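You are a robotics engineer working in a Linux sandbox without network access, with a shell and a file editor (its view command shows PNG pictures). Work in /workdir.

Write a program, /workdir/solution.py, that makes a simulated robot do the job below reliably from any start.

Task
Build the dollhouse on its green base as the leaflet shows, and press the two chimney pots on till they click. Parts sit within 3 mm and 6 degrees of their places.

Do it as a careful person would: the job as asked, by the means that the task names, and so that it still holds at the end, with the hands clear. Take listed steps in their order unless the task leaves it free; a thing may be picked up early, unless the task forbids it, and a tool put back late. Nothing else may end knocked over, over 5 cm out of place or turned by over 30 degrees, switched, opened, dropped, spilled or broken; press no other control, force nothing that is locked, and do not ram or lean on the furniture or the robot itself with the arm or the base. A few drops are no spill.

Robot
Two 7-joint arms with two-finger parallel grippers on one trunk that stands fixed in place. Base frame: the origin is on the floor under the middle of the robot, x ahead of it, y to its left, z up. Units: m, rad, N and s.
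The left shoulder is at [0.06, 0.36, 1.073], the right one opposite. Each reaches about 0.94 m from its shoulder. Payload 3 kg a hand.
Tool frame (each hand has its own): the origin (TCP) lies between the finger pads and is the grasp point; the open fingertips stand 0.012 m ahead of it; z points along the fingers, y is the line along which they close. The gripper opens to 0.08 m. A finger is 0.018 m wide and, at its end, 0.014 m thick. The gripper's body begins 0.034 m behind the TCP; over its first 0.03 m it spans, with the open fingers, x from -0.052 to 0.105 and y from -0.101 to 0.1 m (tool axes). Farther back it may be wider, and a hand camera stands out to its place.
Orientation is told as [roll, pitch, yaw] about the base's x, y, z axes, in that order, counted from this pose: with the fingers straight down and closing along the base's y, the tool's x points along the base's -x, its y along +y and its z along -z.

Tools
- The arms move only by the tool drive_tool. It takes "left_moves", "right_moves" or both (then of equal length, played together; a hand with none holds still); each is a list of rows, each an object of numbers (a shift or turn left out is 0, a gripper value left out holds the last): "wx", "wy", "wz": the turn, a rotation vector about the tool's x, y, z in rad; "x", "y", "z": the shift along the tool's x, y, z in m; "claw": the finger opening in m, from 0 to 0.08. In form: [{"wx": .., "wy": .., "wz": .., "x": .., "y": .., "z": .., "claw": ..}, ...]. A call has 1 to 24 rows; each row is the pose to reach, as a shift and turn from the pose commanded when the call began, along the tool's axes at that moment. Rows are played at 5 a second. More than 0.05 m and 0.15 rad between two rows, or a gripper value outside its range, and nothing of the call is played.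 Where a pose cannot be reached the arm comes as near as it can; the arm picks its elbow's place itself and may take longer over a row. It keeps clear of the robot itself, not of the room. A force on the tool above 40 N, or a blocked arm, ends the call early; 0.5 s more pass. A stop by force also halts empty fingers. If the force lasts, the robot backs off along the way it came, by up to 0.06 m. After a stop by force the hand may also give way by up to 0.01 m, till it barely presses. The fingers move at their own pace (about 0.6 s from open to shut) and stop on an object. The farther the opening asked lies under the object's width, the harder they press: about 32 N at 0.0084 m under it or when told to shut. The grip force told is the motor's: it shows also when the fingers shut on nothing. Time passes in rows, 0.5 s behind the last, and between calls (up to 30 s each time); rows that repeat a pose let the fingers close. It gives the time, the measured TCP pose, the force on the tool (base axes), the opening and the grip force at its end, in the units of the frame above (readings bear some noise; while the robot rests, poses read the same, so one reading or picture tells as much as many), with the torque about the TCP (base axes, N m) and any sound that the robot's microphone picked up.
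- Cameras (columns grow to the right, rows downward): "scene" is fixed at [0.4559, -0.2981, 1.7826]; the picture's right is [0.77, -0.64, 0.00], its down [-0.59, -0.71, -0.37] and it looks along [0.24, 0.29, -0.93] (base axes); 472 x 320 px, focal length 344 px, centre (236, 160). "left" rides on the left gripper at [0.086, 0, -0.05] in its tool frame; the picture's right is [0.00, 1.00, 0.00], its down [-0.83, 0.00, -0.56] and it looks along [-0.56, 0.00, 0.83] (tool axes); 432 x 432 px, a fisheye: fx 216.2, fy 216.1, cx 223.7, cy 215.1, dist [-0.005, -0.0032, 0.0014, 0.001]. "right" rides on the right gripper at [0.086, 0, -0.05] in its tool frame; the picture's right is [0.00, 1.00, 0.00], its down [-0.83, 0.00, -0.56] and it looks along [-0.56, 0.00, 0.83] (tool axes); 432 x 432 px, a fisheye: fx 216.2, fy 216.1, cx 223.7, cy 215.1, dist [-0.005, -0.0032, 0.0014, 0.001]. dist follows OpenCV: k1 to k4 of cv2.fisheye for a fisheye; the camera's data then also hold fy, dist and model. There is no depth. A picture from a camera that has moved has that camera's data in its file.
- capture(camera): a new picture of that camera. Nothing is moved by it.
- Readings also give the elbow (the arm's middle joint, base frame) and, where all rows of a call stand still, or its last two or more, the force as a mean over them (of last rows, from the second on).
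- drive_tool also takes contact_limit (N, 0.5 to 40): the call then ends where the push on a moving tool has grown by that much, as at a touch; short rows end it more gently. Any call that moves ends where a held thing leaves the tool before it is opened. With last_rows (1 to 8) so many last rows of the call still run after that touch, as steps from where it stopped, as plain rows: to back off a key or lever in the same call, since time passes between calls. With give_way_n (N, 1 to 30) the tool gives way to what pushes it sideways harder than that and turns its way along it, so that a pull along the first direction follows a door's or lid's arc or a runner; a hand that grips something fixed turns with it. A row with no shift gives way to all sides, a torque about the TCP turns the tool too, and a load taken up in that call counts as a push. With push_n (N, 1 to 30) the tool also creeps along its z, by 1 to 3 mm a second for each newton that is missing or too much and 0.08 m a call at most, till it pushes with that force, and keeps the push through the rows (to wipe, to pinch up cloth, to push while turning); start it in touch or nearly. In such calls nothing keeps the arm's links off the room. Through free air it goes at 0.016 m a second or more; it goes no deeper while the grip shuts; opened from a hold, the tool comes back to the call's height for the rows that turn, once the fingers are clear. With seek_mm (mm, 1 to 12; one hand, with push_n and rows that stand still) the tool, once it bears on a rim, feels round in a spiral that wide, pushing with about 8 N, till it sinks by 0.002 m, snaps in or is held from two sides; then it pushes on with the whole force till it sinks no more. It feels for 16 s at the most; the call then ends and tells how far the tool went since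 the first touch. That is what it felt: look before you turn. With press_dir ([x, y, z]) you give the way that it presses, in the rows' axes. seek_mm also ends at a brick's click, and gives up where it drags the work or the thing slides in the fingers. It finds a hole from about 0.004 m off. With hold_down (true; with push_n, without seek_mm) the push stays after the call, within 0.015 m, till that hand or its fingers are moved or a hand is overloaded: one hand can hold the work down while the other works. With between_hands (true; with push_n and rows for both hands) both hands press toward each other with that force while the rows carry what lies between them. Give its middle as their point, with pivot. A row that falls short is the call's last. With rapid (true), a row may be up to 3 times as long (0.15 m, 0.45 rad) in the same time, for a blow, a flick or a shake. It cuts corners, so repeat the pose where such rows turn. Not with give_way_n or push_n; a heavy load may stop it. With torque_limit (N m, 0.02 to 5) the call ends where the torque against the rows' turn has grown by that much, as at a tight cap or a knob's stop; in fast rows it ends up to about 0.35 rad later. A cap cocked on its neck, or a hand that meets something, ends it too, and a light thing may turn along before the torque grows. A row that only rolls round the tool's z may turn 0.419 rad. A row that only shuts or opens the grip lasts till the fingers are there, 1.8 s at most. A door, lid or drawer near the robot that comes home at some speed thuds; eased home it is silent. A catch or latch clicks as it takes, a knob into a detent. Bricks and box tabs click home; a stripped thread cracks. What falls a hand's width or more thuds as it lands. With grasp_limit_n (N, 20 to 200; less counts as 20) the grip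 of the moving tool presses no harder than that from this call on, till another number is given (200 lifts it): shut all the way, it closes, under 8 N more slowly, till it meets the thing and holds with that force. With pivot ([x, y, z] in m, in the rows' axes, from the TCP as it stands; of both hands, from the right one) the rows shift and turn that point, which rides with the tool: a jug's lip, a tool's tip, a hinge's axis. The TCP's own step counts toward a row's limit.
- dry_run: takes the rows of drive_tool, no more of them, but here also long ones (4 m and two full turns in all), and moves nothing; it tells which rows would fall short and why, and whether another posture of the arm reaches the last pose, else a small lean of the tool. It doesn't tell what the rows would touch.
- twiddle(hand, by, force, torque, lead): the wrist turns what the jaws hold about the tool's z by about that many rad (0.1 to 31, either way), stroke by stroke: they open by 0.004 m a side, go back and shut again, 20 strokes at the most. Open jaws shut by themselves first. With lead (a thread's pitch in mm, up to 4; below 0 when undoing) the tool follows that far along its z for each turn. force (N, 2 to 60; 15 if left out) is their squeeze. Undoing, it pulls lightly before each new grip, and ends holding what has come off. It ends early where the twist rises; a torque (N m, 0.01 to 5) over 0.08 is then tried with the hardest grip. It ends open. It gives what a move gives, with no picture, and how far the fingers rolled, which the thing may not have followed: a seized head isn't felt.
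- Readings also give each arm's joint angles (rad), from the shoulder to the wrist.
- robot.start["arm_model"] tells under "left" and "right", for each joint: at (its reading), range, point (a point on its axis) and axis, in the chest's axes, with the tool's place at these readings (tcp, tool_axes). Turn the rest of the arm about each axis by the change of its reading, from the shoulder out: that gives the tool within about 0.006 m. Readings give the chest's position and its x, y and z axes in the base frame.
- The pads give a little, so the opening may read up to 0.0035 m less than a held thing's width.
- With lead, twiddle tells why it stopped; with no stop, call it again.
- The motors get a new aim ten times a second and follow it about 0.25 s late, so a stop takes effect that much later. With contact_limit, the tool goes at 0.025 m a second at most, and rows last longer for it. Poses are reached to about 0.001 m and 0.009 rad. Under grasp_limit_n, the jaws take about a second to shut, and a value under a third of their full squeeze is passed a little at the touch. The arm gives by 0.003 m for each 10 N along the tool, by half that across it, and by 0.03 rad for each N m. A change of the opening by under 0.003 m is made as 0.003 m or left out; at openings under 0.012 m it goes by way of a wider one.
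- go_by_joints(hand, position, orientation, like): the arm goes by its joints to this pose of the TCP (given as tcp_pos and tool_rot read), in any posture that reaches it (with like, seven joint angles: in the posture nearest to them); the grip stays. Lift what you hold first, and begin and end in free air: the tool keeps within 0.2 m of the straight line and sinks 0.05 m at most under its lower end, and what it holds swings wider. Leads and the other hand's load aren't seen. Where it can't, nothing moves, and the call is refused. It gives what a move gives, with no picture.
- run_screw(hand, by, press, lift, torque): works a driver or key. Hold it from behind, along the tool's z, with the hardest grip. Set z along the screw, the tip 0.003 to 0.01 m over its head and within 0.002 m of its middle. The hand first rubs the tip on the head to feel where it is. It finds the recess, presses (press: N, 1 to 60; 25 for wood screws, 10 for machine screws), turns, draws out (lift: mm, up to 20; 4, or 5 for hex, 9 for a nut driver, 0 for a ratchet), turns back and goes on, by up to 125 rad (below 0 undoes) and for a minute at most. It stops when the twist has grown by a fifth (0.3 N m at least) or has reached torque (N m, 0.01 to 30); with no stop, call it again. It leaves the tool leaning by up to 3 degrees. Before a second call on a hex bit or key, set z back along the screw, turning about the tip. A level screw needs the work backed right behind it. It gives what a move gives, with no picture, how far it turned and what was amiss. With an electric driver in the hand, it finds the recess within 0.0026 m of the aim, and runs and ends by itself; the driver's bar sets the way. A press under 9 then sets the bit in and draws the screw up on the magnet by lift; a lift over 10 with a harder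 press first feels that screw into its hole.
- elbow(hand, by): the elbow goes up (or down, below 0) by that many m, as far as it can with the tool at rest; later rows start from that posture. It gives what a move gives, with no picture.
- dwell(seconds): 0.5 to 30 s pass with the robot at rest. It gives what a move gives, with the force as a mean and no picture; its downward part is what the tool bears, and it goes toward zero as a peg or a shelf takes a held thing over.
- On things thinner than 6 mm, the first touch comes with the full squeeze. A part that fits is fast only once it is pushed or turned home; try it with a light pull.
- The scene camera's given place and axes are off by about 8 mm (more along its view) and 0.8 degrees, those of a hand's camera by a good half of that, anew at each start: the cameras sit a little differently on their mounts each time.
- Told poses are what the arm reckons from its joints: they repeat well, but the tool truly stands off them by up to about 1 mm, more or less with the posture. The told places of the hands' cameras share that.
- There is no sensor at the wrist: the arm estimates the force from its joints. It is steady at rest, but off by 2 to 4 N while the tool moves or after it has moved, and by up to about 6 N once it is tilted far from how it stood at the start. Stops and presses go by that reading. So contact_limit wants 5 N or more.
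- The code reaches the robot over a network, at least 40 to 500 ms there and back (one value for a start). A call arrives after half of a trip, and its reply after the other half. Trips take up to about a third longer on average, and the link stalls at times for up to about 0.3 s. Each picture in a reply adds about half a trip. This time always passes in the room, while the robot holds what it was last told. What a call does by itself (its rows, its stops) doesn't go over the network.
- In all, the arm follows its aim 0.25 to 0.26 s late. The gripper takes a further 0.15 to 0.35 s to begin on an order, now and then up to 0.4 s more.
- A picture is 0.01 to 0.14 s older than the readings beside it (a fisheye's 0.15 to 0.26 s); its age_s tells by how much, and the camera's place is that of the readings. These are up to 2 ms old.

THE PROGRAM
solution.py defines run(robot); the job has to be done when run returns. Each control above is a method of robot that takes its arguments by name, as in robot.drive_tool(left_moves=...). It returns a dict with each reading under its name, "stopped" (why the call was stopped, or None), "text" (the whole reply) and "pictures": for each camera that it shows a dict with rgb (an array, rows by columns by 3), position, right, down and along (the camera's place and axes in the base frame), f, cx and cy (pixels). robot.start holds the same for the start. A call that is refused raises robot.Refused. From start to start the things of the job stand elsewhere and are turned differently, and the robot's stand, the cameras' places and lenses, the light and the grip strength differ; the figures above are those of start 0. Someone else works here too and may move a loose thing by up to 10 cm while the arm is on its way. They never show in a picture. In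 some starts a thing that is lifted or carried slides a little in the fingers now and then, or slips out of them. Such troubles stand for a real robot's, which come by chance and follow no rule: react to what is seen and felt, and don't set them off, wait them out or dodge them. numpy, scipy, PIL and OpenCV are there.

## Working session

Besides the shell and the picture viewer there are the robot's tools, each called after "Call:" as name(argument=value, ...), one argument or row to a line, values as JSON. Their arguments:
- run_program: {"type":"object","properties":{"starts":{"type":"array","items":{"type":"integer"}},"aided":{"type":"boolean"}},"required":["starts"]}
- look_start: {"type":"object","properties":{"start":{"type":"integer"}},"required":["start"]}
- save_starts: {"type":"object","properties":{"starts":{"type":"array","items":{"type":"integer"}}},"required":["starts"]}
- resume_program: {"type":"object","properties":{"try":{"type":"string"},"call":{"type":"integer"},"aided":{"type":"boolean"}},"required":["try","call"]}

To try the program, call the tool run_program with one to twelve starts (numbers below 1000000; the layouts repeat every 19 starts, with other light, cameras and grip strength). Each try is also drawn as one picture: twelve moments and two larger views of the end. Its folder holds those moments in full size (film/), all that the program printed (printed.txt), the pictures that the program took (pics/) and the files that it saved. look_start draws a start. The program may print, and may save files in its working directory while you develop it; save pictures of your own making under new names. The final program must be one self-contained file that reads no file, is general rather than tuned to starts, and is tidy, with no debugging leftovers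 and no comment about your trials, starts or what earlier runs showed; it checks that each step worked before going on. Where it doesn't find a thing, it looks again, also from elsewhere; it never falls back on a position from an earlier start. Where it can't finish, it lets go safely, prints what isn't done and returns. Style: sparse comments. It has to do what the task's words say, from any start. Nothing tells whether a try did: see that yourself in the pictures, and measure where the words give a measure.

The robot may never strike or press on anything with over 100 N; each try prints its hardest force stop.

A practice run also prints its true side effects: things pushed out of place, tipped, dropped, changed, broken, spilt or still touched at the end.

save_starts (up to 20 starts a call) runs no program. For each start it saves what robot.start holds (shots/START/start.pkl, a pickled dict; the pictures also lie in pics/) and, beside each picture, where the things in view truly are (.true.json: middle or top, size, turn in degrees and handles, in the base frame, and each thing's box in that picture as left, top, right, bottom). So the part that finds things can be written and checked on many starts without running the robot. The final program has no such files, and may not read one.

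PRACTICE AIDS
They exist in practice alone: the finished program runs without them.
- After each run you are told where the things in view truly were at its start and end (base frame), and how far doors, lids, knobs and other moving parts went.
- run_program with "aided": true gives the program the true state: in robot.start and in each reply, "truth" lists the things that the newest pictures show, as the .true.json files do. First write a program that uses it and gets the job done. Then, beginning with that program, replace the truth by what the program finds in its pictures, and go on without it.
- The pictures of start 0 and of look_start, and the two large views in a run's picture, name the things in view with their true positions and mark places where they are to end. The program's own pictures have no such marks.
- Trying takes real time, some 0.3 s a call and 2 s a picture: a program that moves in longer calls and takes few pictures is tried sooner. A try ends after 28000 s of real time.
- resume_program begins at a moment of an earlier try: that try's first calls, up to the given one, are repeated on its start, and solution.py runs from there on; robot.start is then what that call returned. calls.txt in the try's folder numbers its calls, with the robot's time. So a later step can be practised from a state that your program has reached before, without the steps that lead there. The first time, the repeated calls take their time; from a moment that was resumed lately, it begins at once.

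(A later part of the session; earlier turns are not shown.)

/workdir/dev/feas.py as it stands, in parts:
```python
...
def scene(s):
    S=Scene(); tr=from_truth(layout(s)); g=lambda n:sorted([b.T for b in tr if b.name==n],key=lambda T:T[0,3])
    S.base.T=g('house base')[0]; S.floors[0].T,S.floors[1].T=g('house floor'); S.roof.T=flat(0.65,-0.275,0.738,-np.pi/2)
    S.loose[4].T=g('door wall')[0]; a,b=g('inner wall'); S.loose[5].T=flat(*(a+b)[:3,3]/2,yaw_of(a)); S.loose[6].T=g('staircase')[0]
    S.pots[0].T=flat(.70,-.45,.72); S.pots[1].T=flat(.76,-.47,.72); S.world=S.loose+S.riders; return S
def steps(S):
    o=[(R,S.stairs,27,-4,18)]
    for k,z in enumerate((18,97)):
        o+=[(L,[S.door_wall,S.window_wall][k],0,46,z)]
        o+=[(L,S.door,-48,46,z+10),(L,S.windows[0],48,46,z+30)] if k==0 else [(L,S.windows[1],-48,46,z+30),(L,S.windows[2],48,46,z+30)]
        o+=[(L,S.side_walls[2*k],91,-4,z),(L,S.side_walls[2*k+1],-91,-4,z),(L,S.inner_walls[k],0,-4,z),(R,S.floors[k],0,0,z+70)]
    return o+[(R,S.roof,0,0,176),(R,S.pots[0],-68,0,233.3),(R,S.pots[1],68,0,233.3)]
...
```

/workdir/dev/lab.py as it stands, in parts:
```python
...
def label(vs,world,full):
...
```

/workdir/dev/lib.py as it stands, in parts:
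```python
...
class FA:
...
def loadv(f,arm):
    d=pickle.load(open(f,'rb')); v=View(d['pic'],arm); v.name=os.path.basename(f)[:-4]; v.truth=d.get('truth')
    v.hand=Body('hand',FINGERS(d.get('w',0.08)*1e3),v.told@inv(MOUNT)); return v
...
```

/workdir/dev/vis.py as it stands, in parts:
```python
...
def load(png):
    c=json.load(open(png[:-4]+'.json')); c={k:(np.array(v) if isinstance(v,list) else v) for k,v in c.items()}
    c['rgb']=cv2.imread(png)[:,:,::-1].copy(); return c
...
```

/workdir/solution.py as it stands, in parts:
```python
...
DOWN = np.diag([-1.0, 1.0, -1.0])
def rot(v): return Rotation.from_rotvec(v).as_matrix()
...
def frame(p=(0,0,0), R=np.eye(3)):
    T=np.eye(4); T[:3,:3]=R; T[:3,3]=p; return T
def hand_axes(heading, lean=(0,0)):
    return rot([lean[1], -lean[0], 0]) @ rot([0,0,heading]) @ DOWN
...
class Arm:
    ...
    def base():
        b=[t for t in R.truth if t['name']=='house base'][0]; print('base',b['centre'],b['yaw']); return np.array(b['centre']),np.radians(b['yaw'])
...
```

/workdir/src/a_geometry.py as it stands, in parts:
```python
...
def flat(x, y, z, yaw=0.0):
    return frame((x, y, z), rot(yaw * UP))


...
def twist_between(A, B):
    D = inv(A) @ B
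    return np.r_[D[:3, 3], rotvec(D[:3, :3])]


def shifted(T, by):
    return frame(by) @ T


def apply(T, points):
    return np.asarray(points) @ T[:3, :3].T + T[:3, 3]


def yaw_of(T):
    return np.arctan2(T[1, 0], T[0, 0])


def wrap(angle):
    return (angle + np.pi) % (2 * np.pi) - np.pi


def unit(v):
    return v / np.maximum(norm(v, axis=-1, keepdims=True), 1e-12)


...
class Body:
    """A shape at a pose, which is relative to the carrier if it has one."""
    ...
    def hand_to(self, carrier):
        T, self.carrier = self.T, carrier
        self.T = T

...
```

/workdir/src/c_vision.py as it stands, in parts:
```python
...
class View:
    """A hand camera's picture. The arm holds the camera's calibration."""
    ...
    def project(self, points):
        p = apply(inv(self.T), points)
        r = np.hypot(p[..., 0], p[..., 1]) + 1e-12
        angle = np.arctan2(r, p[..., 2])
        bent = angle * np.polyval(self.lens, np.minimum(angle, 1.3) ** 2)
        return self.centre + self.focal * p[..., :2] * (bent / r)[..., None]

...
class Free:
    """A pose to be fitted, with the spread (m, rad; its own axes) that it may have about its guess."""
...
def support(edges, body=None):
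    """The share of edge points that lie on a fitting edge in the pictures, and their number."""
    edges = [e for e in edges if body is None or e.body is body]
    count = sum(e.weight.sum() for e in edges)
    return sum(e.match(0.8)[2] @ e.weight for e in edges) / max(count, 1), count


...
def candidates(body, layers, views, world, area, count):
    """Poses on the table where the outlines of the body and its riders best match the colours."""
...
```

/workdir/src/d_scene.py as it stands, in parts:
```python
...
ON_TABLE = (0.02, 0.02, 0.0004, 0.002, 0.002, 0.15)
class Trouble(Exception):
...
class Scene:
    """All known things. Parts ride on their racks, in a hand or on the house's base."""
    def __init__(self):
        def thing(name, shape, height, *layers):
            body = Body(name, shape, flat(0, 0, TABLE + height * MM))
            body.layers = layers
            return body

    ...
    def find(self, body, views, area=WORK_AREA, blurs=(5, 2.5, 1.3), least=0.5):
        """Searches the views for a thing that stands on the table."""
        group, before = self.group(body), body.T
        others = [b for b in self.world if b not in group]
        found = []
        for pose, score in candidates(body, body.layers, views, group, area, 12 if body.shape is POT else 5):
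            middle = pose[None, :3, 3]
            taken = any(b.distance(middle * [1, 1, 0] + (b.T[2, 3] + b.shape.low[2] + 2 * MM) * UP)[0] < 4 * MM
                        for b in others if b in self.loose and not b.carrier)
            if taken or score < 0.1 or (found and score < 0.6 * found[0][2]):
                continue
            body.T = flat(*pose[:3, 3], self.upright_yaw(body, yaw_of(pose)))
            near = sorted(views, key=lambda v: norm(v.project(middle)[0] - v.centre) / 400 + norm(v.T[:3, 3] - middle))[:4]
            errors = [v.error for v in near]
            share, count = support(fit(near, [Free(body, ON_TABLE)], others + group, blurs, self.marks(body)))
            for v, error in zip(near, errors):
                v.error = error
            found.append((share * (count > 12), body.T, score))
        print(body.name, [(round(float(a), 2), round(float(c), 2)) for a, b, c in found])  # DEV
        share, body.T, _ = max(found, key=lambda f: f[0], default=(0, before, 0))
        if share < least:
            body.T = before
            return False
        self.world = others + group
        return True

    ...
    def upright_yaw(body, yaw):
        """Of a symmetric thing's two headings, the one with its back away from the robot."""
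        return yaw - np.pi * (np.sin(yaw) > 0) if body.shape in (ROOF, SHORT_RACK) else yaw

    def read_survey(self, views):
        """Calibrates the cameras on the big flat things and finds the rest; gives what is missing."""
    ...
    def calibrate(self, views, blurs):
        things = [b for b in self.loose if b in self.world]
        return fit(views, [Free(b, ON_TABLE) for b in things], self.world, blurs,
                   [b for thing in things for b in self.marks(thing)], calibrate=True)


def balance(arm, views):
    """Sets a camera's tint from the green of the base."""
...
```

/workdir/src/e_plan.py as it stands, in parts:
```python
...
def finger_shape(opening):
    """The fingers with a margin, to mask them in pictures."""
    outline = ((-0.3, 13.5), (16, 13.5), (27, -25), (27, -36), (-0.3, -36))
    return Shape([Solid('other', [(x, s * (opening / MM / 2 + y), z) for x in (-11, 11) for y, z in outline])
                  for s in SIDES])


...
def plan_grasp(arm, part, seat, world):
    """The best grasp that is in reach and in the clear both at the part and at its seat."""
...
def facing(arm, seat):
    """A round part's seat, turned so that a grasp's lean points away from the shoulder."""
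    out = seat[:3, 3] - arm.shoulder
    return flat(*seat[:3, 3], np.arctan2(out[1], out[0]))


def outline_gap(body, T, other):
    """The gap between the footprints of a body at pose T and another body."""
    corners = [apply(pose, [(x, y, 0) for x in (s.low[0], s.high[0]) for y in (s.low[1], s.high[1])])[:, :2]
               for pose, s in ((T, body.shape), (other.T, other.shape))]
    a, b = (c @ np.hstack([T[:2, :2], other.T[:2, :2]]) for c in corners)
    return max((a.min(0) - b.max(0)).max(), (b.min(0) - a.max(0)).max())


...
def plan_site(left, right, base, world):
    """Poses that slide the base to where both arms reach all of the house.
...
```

View /workdir/v/a.png

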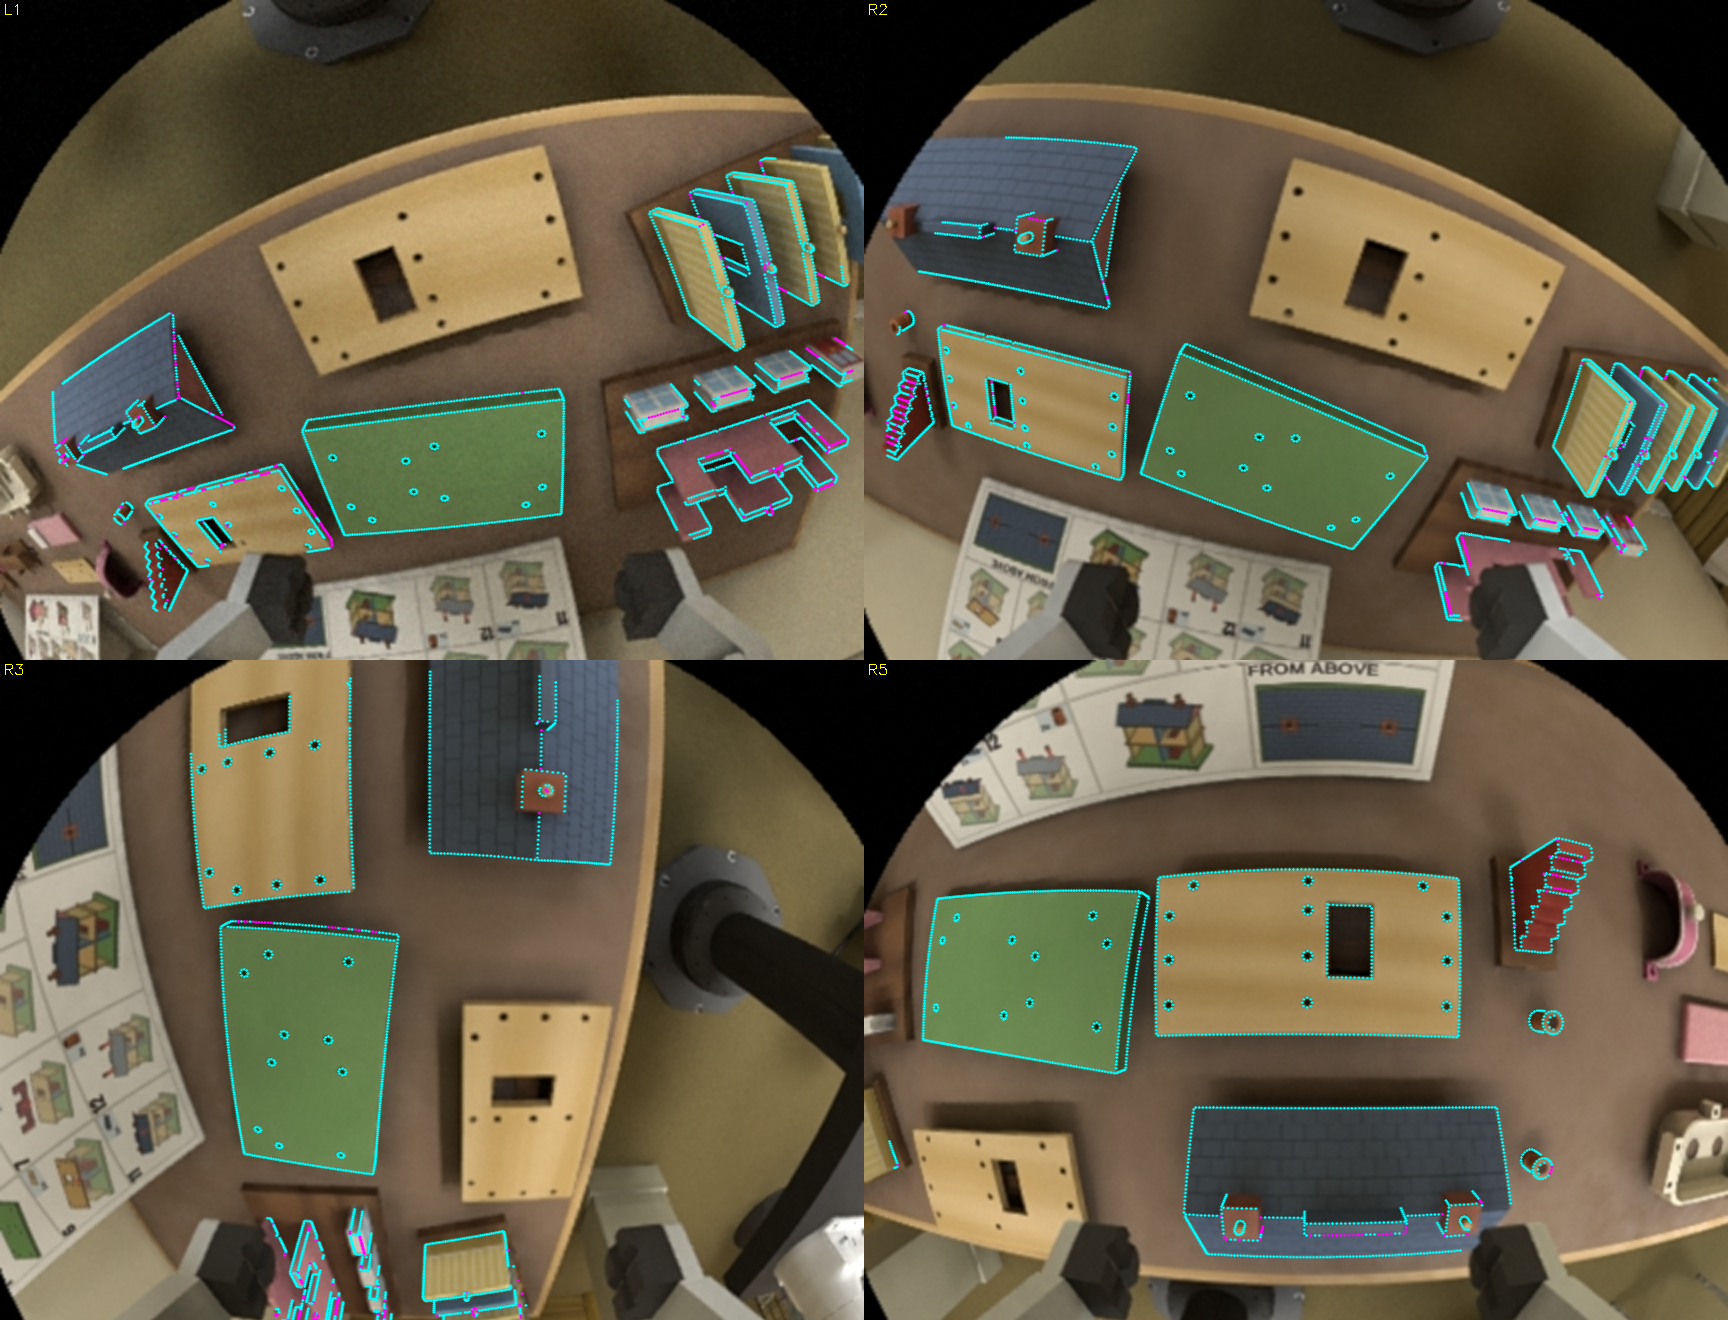

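```bash
cd /workdir; python - <<'E'
import re
p='src/d_scene.py'; s=open(p).read()
old=s[s.index("        found = []\n"):s.index("        print(body.name")]
new='''        found = []

        def taken():
            return any(outline_gap(body, body.T, b) < -0.012 for b in others if not b.carrier)

        for pose, score in candidates(body, body.layers, views, group, area, 12):
            body.T = flat(*pose[:3, 3], self.upright_yaw(body, yaw_of(pose)))
            if taken() or score < 0.1 or len(found) == 4 or (found and score < 0.65 * found[0][2]):
                continue
            middle = pose[None, :3, 3]
            near = sorted(views, key=lambda v: norm(v.project(middle)[0] - v.centre) / 400 + norm(v.T[:3, 3] - middle))[:4]
            errors = [v.error for v in near]
            share, count = support(fit(near, [Free(body, ON_TABLE)], others + group, blurs, self.marks(body)))
            for v, error in zip(near, errors):
                v.error = error
            found.append((share * (count > 12) * (not taken()), body.T, score))
'''
s=s.replace(old,new)
s=s.replace("        print(body.name, [(round(float(a), 2), round(float(c), 2)) for a, b, c in found])  # DEV","        note('find', body.name, [(round(float(a), 2), round(float(c), 2)) for a, b, c in found])  # DEV")
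open(p,'w').write(s)
E
cat > src/f_arm.py <<'E'
# ---------------------------------------------------------------- the arms

class Dropped(Exception):
    pass


class Arm:
    def __init__(self, robot, side):
        self.robot, self.side = robot, side
        self.sign = 1 if side == 'left' else -1
        self.shoulder = np.array([0.06, 0.36 * self.sign, 1.073])
        self.easy_heading = 1.9 if side == 'left' else -1.6
        self.mount_error, self.tint = np.zeros(6), np.zeros(3)
        self.load = None
        self.read(robot.start)

    def read(self, reply):
        position, angles, force, self.width = (
            reply[f'{self.side}_{name}'] for name in ('tcp_pos', 'tool_rot', 'contact_force', 'width'))
        self.T = frame(position, Rotation.from_euler('xyz', angles).as_matrix() @ DOWN)
        self.force, self.text = np.array(force), reply.get('text', '')
        trace(self, reply)  # DEV

    def split(self, T):
        """A pose as place, heading and lean."""
        z = T[:3, 2]
        lean = unit(z[:2]) * np.arccos(np.clip(-z[2], -1, 1))
        heading = yaw_of(rot([-lean[1], lean[0], 0]) @ T[:3, :3])
        return np.r_[T[:3, 3], wrap(heading - self.easy_heading) + self.easy_heading, lean]

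    def move(self, *goals, speed=0.2, claw=None, rest=1, **limits):
        """Goes through the goals in straight lines; False if it was stopped."""
        path, a = [], self.split(self.T)
        for b in map(self.split, goals):
            count = np.ceil(max(norm(b[:3] - a[:3]) / (speed / 5), norm(b[3:] - a[3:]) / min(speed, 0.12), 1))
            path += [frame(c[:3], hand_axes(c[3], c[4:])) for c in np.linspace(a, b, int(count) + 1)[1:]]
            a = b
        path += path[-1:] * rest
        start, grip = self.T, {} if claw is None else {'claw': float(claw)}
        for k in range(0, len(path), 24):
            rows = [dict(zip(('x', 'y', 'z', 'wx', 'wy', 'wz'), twist_between(start, T).tolist()), **grip)
                    for T in path[k:k + 24]]
            start = path[k + len(rows) - 1]
            if self.drive(rows, **limits):
                return False
        return True

    def drive(self, rows, **limits):
        reply = self.robot.drive_tool(**{f'{self.side}_moves': rows}, **limits)
        self.read(reply)
        if self.load and self.width < self.grip_width - 4 * MM:
            raise Dropped
        return reply['stopped']

    def rise(self, by, **options):
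        return self.move(shifted(self.T, by * UP), **options)

    def set_fingers(self, opening):
        self.drive([{'claw': float(opening)}] * 4)

    def look(self):
        reply = self.robot.capture(camera=self.side)
        self.read(reply)
        return View(reply['pictures'][self.side], self, Body('fingers', finger_shape(self.width), self.T))

    def viewpoint(self, eye, heading, lean=(0, 0)):
        R = hand_axes(heading, lean)
        return frame(eye - R @ MOUNT[:3, 3], R)


E
cat > src/g_task.py <<'E'
# ---------------------------------------------------------------- building

SURVEY = [((0.60, 0.41), np.pi, 0), ((0.60, 0.25), np.pi, 0), ((0.58, 0.06), np.pi - 0.3, 0), ((0.70, 0.18), np.pi / 2, 0),
          ((0.74, 0.03), -0.3, 0.36), ((0.79, 0.23), 0, 0.4), ((0.80, 0.41), 0, 0.4)]
SETTLED = (0.006, 0.006, 0.0007, 0.003, 0.003, 0.05)
IN_HAND = (0.002, 0.002, 0.002, 0.03, 0.03, 0.03)
SEEN = 0.5


def mm(x, y, z):
    return frame(np.array([x, y, z]) * MM)


def root_of(body):
    return root_of(body.carrier) if isinstance(body.carrier, Body) else body


def levelled(body):
    return flat(*body.T[:2, 3], body.level, yaw_of(body.T))


def misfit(body, T):
    """How far the body's corners are from where pose T would put them."""
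    return norm(apply(body.T, body.shape.corners) - apply(T, body.shape.corners), axis=1).max()


class Builder:
    def __init__(self, robot):
        self.left, self.right = Arm(robot, 'left'), Arm(robot, 'right')
        self.scene = scene = Scene()
        self.base = scene.base
        left, right = self.left, self.right
        self.steps = [(right, [scene.stairs], mm(27, -4, 18))]
        for z, wall in ((18, scene.door_wall), (97, scene.window_wall)):
            self.steps += [(left, [wall], mm(0, 46, z)),
                           (left, [scene.door], mm(-48, 46, z + 10)) if wall is scene.door_wall
                           else (left, scene.windows, mm(-48, 46, z + 30)),
                           (left, scene.windows, mm(48, 46, z + 30)),
                           (left, scene.side_walls, mm(91, -4, z)), (left, scene.side_walls, mm(-91, -4, z)),
                           (left, scene.inner_walls, mm(0, -4, z)), (right, scene.floors, mm(0, 0, z + 70))]
        self.steps += [(right, [scene.roof], mm(0, 0, 176))] + [(right, scene.pots, mm(x, 0, 233.3)) for x in (-68, 68)]

    def build(self):
        if not resume(self):  # DEV
            pass  # DEV
        self.scene.world or self.survey()
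        while self.steps:
            checkpoint(self)  # DEV
            arm, kind, seat = self.steps[0]
            self.park(self.left if arm is self.right else self.right)
            part, grasp = self.pick(arm, [p for p in kind if p.carrier is not self.base], seat)
            self.place(arm, part, grasp, seat)
            self.steps.pop(0)
        self.park(self.right)

    # ---- getting about

    def clear_height(self, arm, *poses):
        """The TCP's height at which hand and load pass over all that is near the way."""
        way = np.linspace(poses[0][:2, 3], poses[-1][:2, 3], 15)
        top, below = TABLE + 0.09, 0.016
        for body in self.scene.world:
            corners = apply(body.T, body.shape.corners)
            if body.carrier is arm:
                below = max(below, *(T[2, 3] - apply(T @ body.local, body.shape.corners)[:, 2].min() for T in poses))
            elif norm(way - corners[:, :2].mean(0), axis=1).min() < body.shape.radius + 0.14:
                top = max(top, corners[:, 2].max())
        return top + below + 0.018

    def travel(self, arm, goal, claw=None):
        height = self.clear_height(arm, arm.T, goal)
        up, over = (shifted(T, max(height - T[2, 3], 0) * UP) for T in (arm.T, goal))
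        if not arm.move(up, up, over, over, goal, claw=claw, rest=2):
            raise Trouble(f'the {arm.side} hand met something on its way')

    def park(self, arm):
        goal = frame((0.48, 0.40 * arm.sign, 1.0), hand_axes(0))
        if norm(arm.T[:3, 3] - goal[:3, 3]) > 0.02:
            self.travel(arm, goal)

    # ---- looking

    def survey(self):
        views = []
        for arm in (self.left, self.right):
            for (x, y), heading, lean in SURVEY:
                heading *= arm.sign
                self.travel(arm, arm.viewpoint((x, y * arm.sign, 1.03), heading,
                                               lean * np.array([np.cos(heading), np.sin(heading)])), 0.08)
                views.append(arm.look())
                record('survey', views[-1], self)  # DEV
            balance(arm, views[-len(SURVEY):])
            if arm is self.left:
                self.park(arm)
        missing = self.scene.read_survey(views)
        if missing:
            raise Trouble('not found: ' + ', '.join(missing))

    def observe(self, arm, body, blurs=(6, 3, 1.3)):
        """Fits a thing on the table, and the hand's load, to a new picture; False if it isn't there."""
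        view, before = arm.look(), body.T
        record('pre ' + body.name, view, self)  # DEV
        free = [Free(body, SETTLED, levelled(body))] + [Free(arm.load, IN_HAND)] * bool(arm.load) if arm.load else [Free(body, SETTLED, levelled(body))]
        marks = self.scene.marks(body)
        edges = fit([view], free, self.scene.world, blurs, marks + [arm.load] * bool(arm.load))
        share, count = support([e for e in edges if e.body in marks])
        record('post ' + body.name, view, self)  # DEV
        note('see', body.name, '%.2f/%d' % (share, count), fmt(twist_between(before, body.T)), *(['held %.2f/%d' % support(edges, arm.load), fmt(twist_between(free[1].guess, arm.load.T))] if arm.load else []))  # DEV
        if share < SEEN:
            body.T = before
        return share >= SEEN

    def search(self, arm, body):
        """Looks for a thing that has been moved."""
        x, y = body.T[:2, 3]
        bearing = np.arctan2(y - arm.shoulder[1], x - arm.shoulder[0])
        views = []
        for turn in (-0.35, 0.35, 0, -0.7, 0.7):
            out = np.array([np.cos(bearing), np.sin(bearing)])
            eye = body.T[:2, 3] - 0.06 * out + 0.25 * turn * out[::-1] * [-1, 1]
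            goal = arm.viewpoint((*eye, 1.03), bearing, 0.5 * out)
            self.travel(arm, shifted(goal, max(self.clear_height(arm, goal) - goal[2, 3], 0) * UP))
            views.append(arm.look())
            record('search ' + body.name, views[-1], self)  # DEV
            if len(views) > 2 and self.scene.find(body, views, ((x - 0.22, x + 0.22), (y - 0.22, y + 0.22))):
                return
        raise Trouble(f'the {body.name} is not to be found')

    # ---- picking

    def choose(self, arm, parts, seat):
        plans = [(*plan_grasp(arm, part, self.base.T @ seat, self.scene.world), part) for part in parts]
        bias = [3 * k if part.shape is not FLOOR else 100 * part.T[0, 3] for k, part in enumerate(parts)]
        _, grasp, pose, room, part = plans[np.argmin([plan[0] + b for plan, b in zip(plans, bias)])]
        if grasp is None:
            raise Trouble(f'no grasp on the {part.name} is in reach')
        note('==', part.name, 'lean %.0f room %.1f' % (np.degrees(np.arccos(-pose[2, 2])), room / MM))  # DEV
        return part, grasp, inv(part.T) @ pose

    def pick(self, arm, parts, seat):
        for _ in range(6):
            part, grasp, hold = self.choose(arm, parts, seat)
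            root, planned = root_of(part), part.T
            pose = part.T @ hold
            self.travel(arm, shifted(pose, max(min(self.clear_height(arm, pose) - pose[2, 3], 0.11), 0.05) * UP), grasp.opening)
            if not self.observe(arm, root):
                self.search(arm, root)
                continue
            if misfit(part, planned) > 6 * MM and part.shape is not POT:
                continue
            pose = part.T @ hold
            arm.move(shifted(pose, (arm.T[2, 3] - pose[2, 3] - 0.01) * UP), rest=0)
            if arm.move(pose, speed=0.025, contact_limit=8) and self.observe(arm, root, (3, 1.3)):
                note('  at', fmt(twist_between(part.T @ hold, arm.T)))  # DEV
                if self.grip(arm, part, grasp):
                    return part, grasp
            arm.set_fingers(grasp.opening)
            arm.rise(0.06, speed=0.05)
        raise Trouble(f'the {part.name} could not be picked up')

    def grip(self, arm, part, grasp):
        arm.set_fingers(0)
        note('  grip %.1f' % (arm.width / MM))  # DEV
        if not -3.5 * MM < arm.width - grasp.width < 2 * MM:
            return False
        part.hand_to(arm)
        arm.load, arm.grip_width = part, arm.width
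        if not arm.rise(0.025, speed=0.03, rest=0):
            raise Trouble(f'the {part.name} is stuck')
        return True

    # ---- placing

    def hand_pose(self, arm, seat, offset=(0, 0, 0)):
        """The hand's pose that puts its load at the seat, with an offset in the house's axes."""
        goal = self.base.T @ frame(offset) @ seat
        return goal @ inv(arm.load.local)

    def place(self, arm, part, grasp, seat):
        shape = part.shape
        if shape is POT:
            out = facing(arm, self.base.T @ seat)
            part.T = part.T @ flat(0, 0, 0, yaw_of(inv(part.T) @ arm.T))
            seat = inv(self.base.T) @ out
        entry = {DOOR: 64, WINDOW: 44, FLOOR: 7, POT: 10}.get(shape, 8) * MM + 3 * MM
        aside = np.array([0, -3 * MM * (shape in (SIDE_WALL, INNER_WALL)), 0])
        goal = self.hand_pose(arm, seat)
        above = max(self.clear_height(arm, goal) - goal[2, 3], entry + 0.02)
        vantage = {FLOOR: (-0.05, 0, 0.09), ROOF: (0, -0.08, 0.05)}.get(shape, (0, 0, above))
        for _ in range(3):
            self.travel(arm, self.hand_pose(arm, seat, vantage))
            if self.observe(arm, self.base):
                break
            self.search(arm, self.base)
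        arm.move(self.hand_pose(arm, seat, aside + (vantage[2] - 0.01) * UP), speed=0.1)
        if not arm.move(self.hand_pose(arm, seat, aside + (entry + 4 * MM) * UP), speed=0.025, contact_limit=8):
            raise Trouble('touch on the way down')
        for attempt in range(4):
            for k in range(4):
                self.observe(arm, self.base, (3, 1.3))
                goal = self.hand_pose(arm, seat, entry * UP)
                off = apply(inv(self.base.T @ seat) @ part.T, [(x, y, shape.low[2]) for x in (shape.low[0], shape.high[0]) for y in (shape.low[1], shape.high[1])]) - [(x, y, shape.low[2]) for x in (shape.low[0], shape.high[0]) for y in (shape.low[1], shape.high[1])]
                note('  off', fmt(twist_between(self.base.T @ seat, part.T)))  # DEV
                if k and norm(off[:, :2], axis=1).max() < 0.6 * MM:
                    break
                arm.move(shifted(goal, 6 * MM * UP), goal, speed=0.03, rest=2)
            end = grasp.early - 1 * MM
            arm.move(self.hand_pose(arm, seat, end * UP), speed=0.01, contact_limit=8)
            short = (inv(self.base.T @ seat) @ part.T)[2, 3] - grasp.early
            note('  short %.1f' % (short / MM), arm.force)  # DEV
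            if shape is POT:
                for _ in range(10):
                    arm.rise(-1.5 * MM, speed=0.01)
                    note('  press', fmt(twist_between(self.base.T @ seat, part.T)), arm.force, [l for l in arm.text.split('\n') if 'sound' in l or 'click' in l])  # DEV
                    if 'click' in arm.text or arm.force[2] > 30:
                        break
                arm.rise(arm.force[2] * 0.3 * MM)
                break
            if short < 2.5 * MM:
                break
            arm.move(self.hand_pose(arm, seat, (entry + 3 * MM) * UP), speed=0.03)
        else:
            raise Trouble(f'the {part.name} does not go in')
        if shape is STAIRS:
            self.slide_base(arm, seat)
        arm.load = None
        arm.set_fingers(grasp.opening)
        part.carrier, part.local = self.base, seat
        arm.rise(0.05, speed=0.05, rest=2)
        self.observe(arm, self.base)
        view = arm.look()
        edges = fit([view], [Free(part, IN_HAND)], self.scene.world)
        note('  check %.2f/%d' % support(edges), fmt(twist_between(seat, part.local)))  # DEV
        part.local = seat

    def slide_base(self, arm, seat):
        hold = inv(self.base.T) @ arm.T
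        path = plan_site(self.left, self.right, self.base, [b for b in self.scene.world if b is not arm.load])
        ok = arm.move(*[T @ hold for T in path[2:-1:2] + path[-2:]], speed=0.03)
        note('  slide', ok, len(path), fmt(twist_between(self.base.T, path[-1])), arm.force)  # DEV
        self.base.T = arm.T @ inv(hold)


def run(robot):
    builder = Builder(robot)
    try:
        builder.build()
    except (Trouble, Dropped) as trouble:
        print('Not finished:', repr(trouble))
E
cat > src/z_dev.py <<'E'
import os, pickle, time
_D = dict(t=0, calls=0, n=0, log=None, truth=None, cpu=time.process_time())
def fmt(tw): return '[%.1f %.1f %.1f|%.0f %.0f %.0f]' % tuple(np.array(tw) * 1e3)
def note(*a):
    if _D['log'] is None: _D['log'] = open('log.txt' if _D.get('live') else os.devnull, 'w')
    print('%5.0f c%d v%d' % (_D['t'], _D['calls'], _D['n'] - 1), *a, file=_D['log'], flush=True)
    if not _D.get('live') and not _D.get('quiet'): print(*a)
def trace(arm, reply):
    _D['live'] = True
    if reply is not arm.robot.start: _D['calls'] += 1
    _D['t'] = reply.get('t', 0)
    if reply.get('pictures'): _D['pic'] = reply['pictures'].get(arm.side); _D['truth'] = reply.get('truth')
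    if reply.get('stopped'): note('  STOP', str(reply['stopped'])[:110], arm.force)
    for line in arm.text.split('\n'):
        if reply is not arm.robot.start and (':' not in line[:45] or not line.startswith(('t:', 'left', 'right', 'chest', 'stopped', 'camera'))) and line.strip() and not reply.get('pictures'): note('  TEXT', line[:160])
def _state(b):
    S = b.scene; al = S.loose + S.riders
    return dict(bodies=[(x.local.copy(), x.carrier.side if isinstance(x.carrier, Arm) else al.index(x.carrier) if x.carrier else None) for x in al],
                world=[al.index(x) for x in S.world if x in al], steps=len(b.steps), calls=_D['calls'],
                arms={a.side: (a.mount_error.copy(), a.tint.copy(), a.T.copy(), a.width) for a in (b.left, b.right)})
def _restore(b, st):
    S = b.scene; al = S.loose + S.riders
    for x, (local, c) in zip(al, st['bodies']):
        x.local, x.carrier = local.copy(), None if c is None else getattr(b, c) if isinstance(c, str) else al[c]
    S.world = [al[k] for k in st['world']]; b.steps = b.steps[len(b.steps) - st['steps']:]
    for a in (b.left, b.right): a.mount_error, a.tint = st['arms'][a.side][:2]
def record(label, view, b):
    if not _D.get('live'): return
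    os.makedirs('rec', exist_ok=True)
    if label.startswith('post'):
        pickle.dump(_state(b), open('rec/%03d.post' % (_D['n'] - 1), 'wb')); return
    pickle.dump(dict(label=label, pic=_D['pic'], side=view.arm.side, state=_state(b), truth=_D['truth']), open('rec/%03d.pk' % _D['n'], 'wb')); _D['n'] += 1
def checkpoint(b):
    pickle.dump(_state(b), open('rec/step%02d.st' % (19 - len(b.steps) + 0), 'wb')); note('#### step', 19 - len(b.steps), 'cpu %.0f' % (time.process_time() - _D['cpu']))
def resume(b):
    os.makedirs('rec', exist_ok=True)
    if RESUME and b.left.robot.start.get('t', 0) > 1:
        st = pickle.loads(RESUME); _restore(b, st); _D['calls'] = st['calls']; return True
RESUME = None
E
cat > build.py <<'E'
import glob,sys,re
final='final' in sys.argv
out=''
for f in sorted(glob.glob('/workdir/src/*.py')):
    if final and 'z_dev' in f: continue
    out+=''.join(l for l in open(f) if not(final and l.rstrip().endswith('# DEV')))
for a in sys.argv[1:]:
    if a.endswith('.st'): out+='RESUME = %r\n'%open(a,'rb').read()
open('/workdir/solution.py','w').write(out); compile(out,'s','exec'); print(len(out.splitlines()),'lines')
E
python - <<'E'
p='/workdir/src/d_scene.py'; s=open(p).read()
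s=s.replace("            body.layers = layers\n","            body.level, body.layers = body.T[2, 3], layers\n")
open(p,'w').write(s)
E
python build.py; cat runs/012_start83/calls.txt | head -8
```

```text
1144 lines
1 1.5 s drive_tool
2 1.6 s capture
3 4.3 s drive_tool
4 4.4 s capture
5 8.0 s drive_tool
6 8.0 s capture
7 11.8 s drive_tool
8 11.9 s capture
```

Call:
run_program(
  starts=[0,21],
  aided=true,
)

```text
start 0: the program crashed; ended at 3 s after 2 calls; force stops 0; side effects: none; picture: runs/013_start0/film.png
truly, at the start (base frame, m): house base middle [0.821, -0.037, 0.729], turned -92.0 degrees; staircase middle [0.894, -0.455, 0.764], turned -87.0 degrees; door wall middle [0.845, 0.292, 0.769], turned -92.0 degrees; toy door middle [0.786, 0.396, 0.756], turned -92.0 degrees; toy window middle [0.784, 0.328, 0.746], turned -92.0 degrees; side wall middle [0.638, 0.399, 0.769], turned 4.0 degrees; inner wall middle [0.64, 0.361, 0.769], turned 4.0 degrees; side wall middle [0.643, 0.323, 0.769], turned 4.0 degrees; house floor middle [0.66, -0.05, 0.742], turned -95.0 degrees; window wall middle [0.895, 0.291, 0.769], turned -92.0 degrees; toy window middle [0.781, 0.261, 0.746], turned -92.0 degrees; toy window middle [0.779, 0.193, 0.746], turned -92.0 degrees; side wall middle [0.645, 0.285, 0.769], turned 4.0 degrees; inner wall middle [0.648, 0.247, 0.769], turned 4.0 degrees; side wall middle [0.65, 0.209, 0.769], turned 4.0 degrees; house floor middle [0.817, -0.265, 0.742], turned -90.0 degrees
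truly, at the end (base frame, m): house base middle [0.821, -0.037, 0.729], turned -92.0 degrees; staircase middle [0.894, -0.455, 0.764], turned -87.0 degrees; door wall middle [0.845, 0.292, 0.769], turned -92.0 degrees; toy door middle [0.786, 0.396, 0.756], turned -92.0 degrees; toy window middle [0.784, 0.328, 0.746], turned -92.0 degrees; side wall middle [0.638, 0.399, 0.769], turned 4.0 degrees; inner wall middle [0.64, 0.361, 0.769], turned 4.0 degrees; side wall middle [0.643, 0.323, 0.769], turned 4.0 degrees; house floor middle [0.66, -0.05, 0.742], turned -95.0 degrees; window wall middle [0.895, 0.291, 0.769], turned -92.0 degrees; toy window middle [0.781, 0.261, 0.746], turned -92.0 degrees; toy window middle [0.779, 0.193, 0.746], turned -92.0 degrees; side wall middle [0.645, 0.285, 0.769], turned 4.0 degrees; inner wall middle [0.648, 0.247, 0.769], turned 4.0 degrees; side wall middle [0.65, 0.209, 0.769], turned 4.0 degrees; house floor middle [0.817, -0.265, 0.742], turned -90.0 degrees
Traceback (most recent call last):
  File "solution.py", line 1103, in run
    builder.build()
    ~~~~~~~~~~~~~^^
  File "solution.py", line 902, in build
    self.scene.world or self.survey()
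                        ~~~~~~~~~~~^^
  File "solution.py", line 946, in survey
    views.append(arm.look())
                 ~~~~~~~~^^
  File "solution.py", line 849, in look
    self.read(reply)
    ~~~~~~~~~^^^^^^^
  File "solution.py", line 804, in read
    position, angles, force, self.width = (
    ^^^^^^^^^^^^^^^^^^^^^^^^^^^^^^^^^^^
  File "solution.py", line 805, in <genexpr>
    reply[f'{self.side}_{name}'] for name in ('tcp_pos', 'tool_rot', 'contact_force', 'width'))
    ~~~~~^^^^^^^^^^^^^^^^^^^^^^^
KeyError: 'left_tcp_pos'

start 21: the program crashed; ended at 4 s after 2 calls; force stops 0; side effects: none; picture: runs/013_start21/film.png
truly, at the start (base frame, m): house base middle [0.815, -0.023, 0.729], turned -94.0 degrees; staircase middle [0.849, -0.452, 0.764], turned -90.0 degrees; door wall middle [0.835, 0.303, 0.769], turned -93.0 degrees; toy door middle [0.777, 0.408, 0.756], turned -93.0 degrees; toy window middle [0.773, 0.34, 0.746], turned -93.0 degrees; side wall middle [0.621, 0.402, 0.769], turned 14.0 degrees; inner wall middle [0.631, 0.365, 0.769], turned 14.0 degrees; side wall middle [0.64, 0.328, 0.769], turned 14.0 degrees; house floor middle [0.625, 0.03, 0.742], turned -102.0 degrees; window wall middle [0.885, 0.3, 0.769], turned -93.0 degrees; toy window middle [0.77, 0.272, 0.746], turned -93.0 degrees; toy window middle [0.767, 0.204, 0.746], turned -93.0 degrees; side wall middle [0.649, 0.291, 0.769], turned 14.0 degrees; inner wall middle [0.659, 0.254, 0.769], turned 14.0 degrees; side wall middle [0.668, 0.217, 0.769], turned 14.0 degrees; house floor middle [0.821, -0.259, 0.742], turned -86.0 degrees
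truly, at the end (base frame, m): house base middle [0.815, -0.023, 0.729], turned -94.0 degrees; staircase middle [0.849, -0.452, 0.764], turned -90.0 degrees; door wall middle [0.835, 0.303, 0.769], turned -93.0 degrees; toy door middle [0.777, 0.408, 0.756], turned -93.0 degrees; toy window middle [0.773, 0.34, 0.746], turned -93.0 degrees; side wall middle [0.621, 0.402, 0.769], turned 14.0 degrees; inner wall middle [0.631, 0.365, 0.769], turned 14.0 degrees; side wall middle [0.64, 0.328, 0.769], turned 14.0 degrees; house floor middle [0.625, 0.03, 0.742], turned -102.0 degrees; window wall middle [0.885, 0.3, 0.769], turned -93.0 degrees; toy window middle [0.77, 0.272, 0.746], turned -93.0 degrees; toy window middle [0.767, 0.204, 0.746], turned -93.0 degrees; side wall middle [0.649, 0.291, 0.769], turned 14.0 degrees; inner wall middle [0.659, 0.254, 0.769], turned 14.0 degrees; side wall middle [0.668, 0.217, 0.769], turned 14.0 degrees; house floor middle [0.821, -0.259, 0.742], turned -86.0 degrees
Traceback (most recent call last):
  File "solution.py", line 1103, in run
    builder.build()
    ~~~~~~~~~~~~~^^
  File "solution.py", line 902, in build
    self.scene.world or self.survey()
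                        ~~~~~~~~~~~^^
  File "solution.py", line 946, in survey
    views.append(arm.look())
                 ~~~~~~~~^^
  File "solution.py", line 849, in look
    self.read(reply)
    ~~~~~~~~~^^^^^^^
  File "solution.py", line 804, in read
    position, angles, force, self.width = (
    ^^^^^^^^^^^^^^^^^^^^^^^^^^^^^^^^^^^
  File "solution.py", line 805, in <genexpr>
    reply[f'{self.side}_{name}'] for name in ('tcp_pos', 'tool_rot', 'contact_force', 'width'))
    ~~~~~^^^^^^^^^^^^^^^^^^^^^^^
KeyError: 'left_tcp_pos'
```

```bash
cd /workdir/dev; cat > t1.py <<'E'
from lib import *
for f in sorted(glob.glob('../runs/012_start83/[LR][0-6].pkl'))[::2]:
    d=pickle.load(open(f,'rb')); v=View(d['pic'],FA()); print(fmt(twist_between(d['T'],v.told@inv(MOUNT))*10), d['pic']['position'], d['pic']['right'])
print(d['pic'].keys())
E
python t1.py
```

```text
[-2.3 0.7 -12.6|-5 -7 -14] [0.58 0.32 1.03] [0. 1. 0.]
[4.8 5.2 -15.5|-8 15 -17] [0.7  0.18 1.03] [1. 0. 0.]
[7.1 -0.4 -15.1|5 -20 2] [0.8  0.22 1.03] [-0.   -1.    0.01]
[5.9 -3.9 -10.7|18 -17 -7] [0.66 0.3  1.03] [ 0. -1. -0.]
[5.8 1.4 -5.5|-10 -5 -11] [ 0.6  -0.25  1.03] [-0.  1.  0.]
[1.8 6.9 -11.1|-10 -24 -22] [ 0.7  -0.18  1.03] [-1. -0. -0.]
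[-4.4 -1.1 -10.0|21 -12 -14] [ 0.78 -0.24  1.03] [ 0. -1. -0.]
dict_keys(['position', 'right', 'down', 'along', 'f', 'cx', 'cy', 'fy', 'dist', 'model', 'age_s', 'rgb'])
```

```bash
cd /workdir/dev; cat > t1.py <<'E'
from lib import *
for s in range(6):
    st=pickle.load(open(f'../shots/{s}/start.pkl','rb'))
    for side in ('left','right'):
        T=frame(st[side+'_tcp_pos'], Rotation.from_euler('xyz', st[side+'_tool_rot']).as_matrix()@DOWN)
        v=View(st['pictures'][side],FA()); print(s,side,fmt(twist_between(T,v.told@inv(MOUNT))*10))
print(list(st['pictures'][side]['position']),list(st['pictures'][side]['along']))
for r in ('012_start83','012_start21'):
  for f in ('near86','near79','touch','drag','up'):
    d=pickle.load(open(f'../runs/{r}/{f}.pkl','rb')); v=View(d['pic'],FA()); print(f,fmt(twist_between(d['T'],v.told@inv(MOUNT))*10))
E
python t1.py
```

```text
0 left [2.9 -3.2 -11.9|-3 -2 -5]
0 right [-1.0 4.9 -6.0|-2 -0 -9]
1 left [0.3 3.0 -16.4|-17 -16 10]
1 right [1.6 -5.5 -5.8|-18 -9 14]
2 left [5.9 1.1 -14.0|1 -23 -2]
2 right [-0.2 -4.1 -6.2|4 -26 -1]
3 left [-0.1 -1.0 -11.3|-7 -3 -8]
3 right [-1.7 7.3 -7.4|-13 4 -12]
4 left [6.3 3.4 -13.6|-11 5 -6]
4 right [17.9 -0.9 7.7|-7 -3 3]
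5 left [0.7 0.7 -11.0|9 12 7]
5 right [5.1 5.2 -3.9|11 1 -9]
[np.float64(0.5615), np.float64(-0.1815), np.float64(1.0741)] [np.float64(0.5616), np.float64(-0.0004), np.float64(-0.8275)]
near86 [-1.6 -5.0 -9.4|20 10 -1]
near79 [-1.6 -3.4 -10.3|4 12 -3]
touch [-2.4 -2.3 -5.6|20 -6 -12]
drag [-0.1 -3.9 -7.9|0 2 1]
up [-5.4 -2.6 -8.0|-1 -1 2]
near86 [4.2 -9.2 -7.4|-5 -1 1]
near79 [5.2 -3.4 -3.5|-5 -2 0]
touch [6.5 -4.6 -7.1|10 -10 -3]
drag [3.7 -6.0 -4.4|22 -14 -4]
up [1.5 -3.9 -6.5|-4 -11 -2]
```

```bash
cd /workdir/dev; cat > t1.py <<'E'
from lib import *
_D['quiet']=True
run=sys.argv[1]
L,R=FA(),FA(); fs=sorted(glob.glob(run+'/[LR][0-9].pkl')); vs=[loadv(f,L if os.path.basename(f)[0] in 'Ll' else R) for f in fs]
for a in (L,R): balance(a,[v for v in vs if v.arm is a])
S=Scene(); print(S.read_survey(vs))
for mode in (0,1):
    if mode:
        for v,f in zip(vs,fs): v.told=pickle.load(open(f,'rb'))['T']@MOUNT
    E=S.calibrate(vs,(2,1,1)); er=np.array([v.error for v in vs])
    print(mode,np.sqrt((er**2).mean(0))*1e3,support(E),[round(b.T[2,3]*1e3,1) for b in S.loose])
E
(python t1.py ../runs/012_start83 > o1.txt &); python t1.py ../runs/012_start21;  python t1.py ../runs/011_start4; cat o1.txt
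```

```text
Traceback (most recent call last):
  File "/workdir/dev/t1.py", line 2, in <module>
    _D['quiet']=True
    ^^
NameError: name '_D' is not defined
Traceback (most recent call last):
  File "/workdir/dev/t1.py", line 2, in <module>
    _D['quiet']=True
    ^^
NameError: name '_D' is not defined
Traceback (most recent call last):
  File "/workdir/dev/t1.py", line 2, in <module>
    _D['quiet']=True
    ^^
NameError: name '_D' is not defined
```

```bash
cd /workdir/dev; sed -i 's/_D\b/DEV/g' ../src/z_dev.py t1.py; (python t1.py ../runs/012_start83 > o1.txt &); python t1.py ../runs/012_start21;  python t1.py ../runs/011_start4; cat o1.txt
```

```text
[]
0 [0.19 0.15 0.16 0.15 0.19 0.49] (np.float64(0.7824338509983804), np.float64(11282.96913060792)) [np.float64(718.7), np.float64(737.0), np.float64(737.4), np.float64(737.3), np.float64(732.7), np.float64(733.3), np.float64(732.7), np.float64(719.6), np.float64(719.7)]
1 [0.27 0.1  0.17 0.3  0.64 0.65] (np.float64(0.7828273063859915), np.float64(11273.872636831555)) [np.float64(718.7), np.float64(737.2), np.float64(737.3), np.float64(737.4), np.float64(732.6), np.float64(733.1), np.float64(732.7), np.float64(719.5), np.float64(719.6)]
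[]
0 [0.43 0.15 0.26 0.85 1.12 1.4 ] (np.float64(0.8067673085948888), np.float64(11370.61040843015)) [np.float64(719.3), np.float64(737.6), np.float64(738.0), np.float64(738.0), np.float64(734.0), np.float64(734.3), np.float64(733.3), np.float64(719.9), np.float64(719.6)]
1 [0.44 0.16 0.26 0.87 0.9  1.17] (np.float64(0.8067552647980312), np.float64(11362.221699526122)) [np.float64(719.3), np.float64(737.7), np.float64(738.1), np.float64(738.1), np.float64(734.0), np.float64(734.3), np.float64(733.2), np.float64(719.9), np.float64(719.5)]
[]
0 [0.38 0.21 0.21 0.43 0.84 0.84] (np.float64(0.79270719392561), np.float64(11453.84833415413)) [np.float64(719.9), np.float64(738.2), np.float64(738.4), np.float64(738.4), np.float64(734.0), np.float64(734.5), np.float64(733.5), np.float64(720.1), np.float64(720.3)]
1 [0.41 0.22 0.21 0.66 1.12 0.65] (np.float64(0.792811742965149), np.float64(11451.927158198147)) [np.float64(719.9), np.float64(738.4), np.float64(738.4), np.float64(738.6), np.float64(733.9), np.float64(734.3), np.float64(733.6), np.float64(720.2), np.float64(720.4)]
```

```bash
cd /workdir; python - <<'E'
p='src/f_arm.py'; s=open(p).read()
s=s.replace("""        reply = self.robot.capture(camera=self.side)
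        self.read(reply)
""","""        reply = self.robot.capture(camera=self.side)
        trace(self, reply)  # DEV
""")
open(p,'w').write(s)
p='src/z_dev.py'; s=open(p).read()
s=s.replace("DEV['t'] = reply.get('t', 0)","DEV['t'] = reply.get('t', DEV['t'])")
open(p,'w').write(s)
E
python build.py
```

```text
1144 lines
```

Call:
run_program(
  starts=[0,21],
  aided=true,
)

```text
start 0: the program ran to its end; ended at 263 s after 154 calls; force stops 0; side effects: house wall12 is still touched; picture: runs/014_start0/film.png
truly, at the start (base frame, m): house base middle [0.821, -0.037, 0.729], turned -92.0 degrees; staircase middle [0.894, -0.455, 0.764], turned -87.0 degrees; door wall middle [0.845, 0.292, 0.769], turned -92.0 degrees; toy door middle [0.786, 0.396, 0.756], turned -92.0 degrees; toy window middle [0.784, 0.328, 0.746], turned -92.0 degrees; side wall middle [0.638, 0.399, 0.769], turned 4.0 degrees; inner wall middle [0.64, 0.361, 0.769], turned 4.0 degrees; side wall middle [0.643, 0.323, 0.769], turned 4.0 degrees; house floor middle [0.66, -0.05, 0.742], turned -95.0 degrees; window wall middle [0.895, 0.291, 0.769], turned -92.0 degrees; toy window middle [0.781, 0.261, 0.746], turned -92.0 degrees; toy window middle [0.779, 0.193, 0.746], turned -92.0 degrees; side wall middle [0.645, 0.285, 0.769], turned 4.0 degrees; inner wall middle [0.648, 0.247, 0.769], turned 4.0 degrees; side wall middle [0.65, 0.209, 0.769], turned 4.0 degrees; house floor middle [0.817, -0.265, 0.742], turned -90.0 degrees
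truly, at the end (base frame, m): house base middle [0.755, 0.034, 0.729], turned -91.0 degrees; staircase middle [0.753, 0.007, 0.768], turned -92.0 degrees; door wall middle [0.802, 0.033, 0.773], turned -91.0 degrees; toy door middle [0.803, 0.081, 0.776], turned -91.0 degrees; toy window middle [0.784, 0.328, 0.746], turned -92.0 degrees; side wall middle [0.638, 0.399, 0.769], turned 4.0 degrees; inner wall middle [0.64, 0.361, 0.769], turned 4.0 degrees; side wall middle [0.643, 0.323, 0.769], turned 4.0 degrees; house floor middle [0.648, -0.045, 0.742], turned -82.0 degrees; window wall middle [0.895, 0.29, 0.769], turned -92.0 degrees; toy window middle [0.781, 0.26, 0.746], turned -92.0 degrees; toy window middle [0.801, -0.015, 0.786], turned -91.0 degrees; side wall middle [0.645, 0.285, 0.769], turned 4.0 degrees; inner wall middle [0.648, 0.247, 0.769], turned 4.0 degrees; side wall middle [0.75, -0.059, 0.785], turned 0.0 degrees; house floor middle [0.817, -0.265, 0.742], turned -90.0 degrees
Not finished: Trouble('the side wall does not go in')

start 21: the program ran to its end; ended at 242 s after 109 calls; force stops 0; side effects: house door is still touched; picture: runs/014_start21/film.png
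truly, at the start (base frame, m): house base middle [0.815, -0.023, 0.729], turned -94.0 degrees; staircase middle [0.849, -0.452, 0.764], turned -90.0 degrees; door wall middle [0.835, 0.303, 0.769], turned -93.0 degrees; toy door middle [0.777, 0.408, 0.756], turned -93.0 degrees; toy window middle [0.773, 0.34, 0.746], turned -93.0 degrees; side wall middle [0.621, 0.402, 0.769], turned 14.0 degrees; inner wall middle [0.631, 0.365, 0.769], turned 14.0 degrees; side wall middle [0.64, 0.328, 0.769], turned 14.0 degrees; house floor middle [0.625, 0.03, 0.742], turned -102.0 degrees; window wall middle [0.885, 0.3, 0.769], turned -93.0 degrees; toy window middle [0.77, 0.272, 0.746], turned -93.0 degrees; toy window middle [0.767, 0.204, 0.746], turned -93.0 degrees; side wall middle [0.649, 0.291, 0.769], turned 14.0 degrees; inner wall middle [0.659, 0.254, 0.769], turned 14.0 degrees; side wall middle [0.668, 0.217, 0.769], turned 14.0 degrees; house floor middle [0.821, -0.259, 0.742], turned -86.0 degrees
truly, at the end (base frame, m): house base middle [0.751, 0.028, 0.729], turned -102.0 degrees; staircase middle [0.744, 0.001, 0.768], turned -102.0 degrees; door wall middle [0.797, 0.018, 0.773], turned -102.0 degrees; toy door middle [0.807, 0.065, 0.847], turned -101.0 degrees; toy window middle [0.773, 0.34, 0.746], turned -93.0 degrees; side wall middle [0.621, 0.402, 0.769], turned 14.0 degrees; inner wall middle [0.631, 0.365, 0.769], turned 14.0 degrees; side wall middle [0.64, 0.328, 0.769], turned 14.0 degrees; house floor middle [0.625, 0.03, 0.742], turned -102.0 degrees; window wall middle [0.885, 0.3, 0.769], turned -93.0 degrees; toy window middle [0.77, 0.272, 0.746], turned -93.0 degrees; toy window middle [0.767, 0.204, 0.746], turned -93.0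 degrees; side wall middle [0.649, 0.291, 0.769], turned 14.0 degrees; inner wall middle [0.659, 0.254, 0.769], turned 14.0 degrees; side wall middle [0.668, 0.217, 0.769], turned 14.0 degrees; house floor middle [0.821, -0.259, 0.742], turned -86.0 degrees
Not finished: Trouble('the door does not go in')
```

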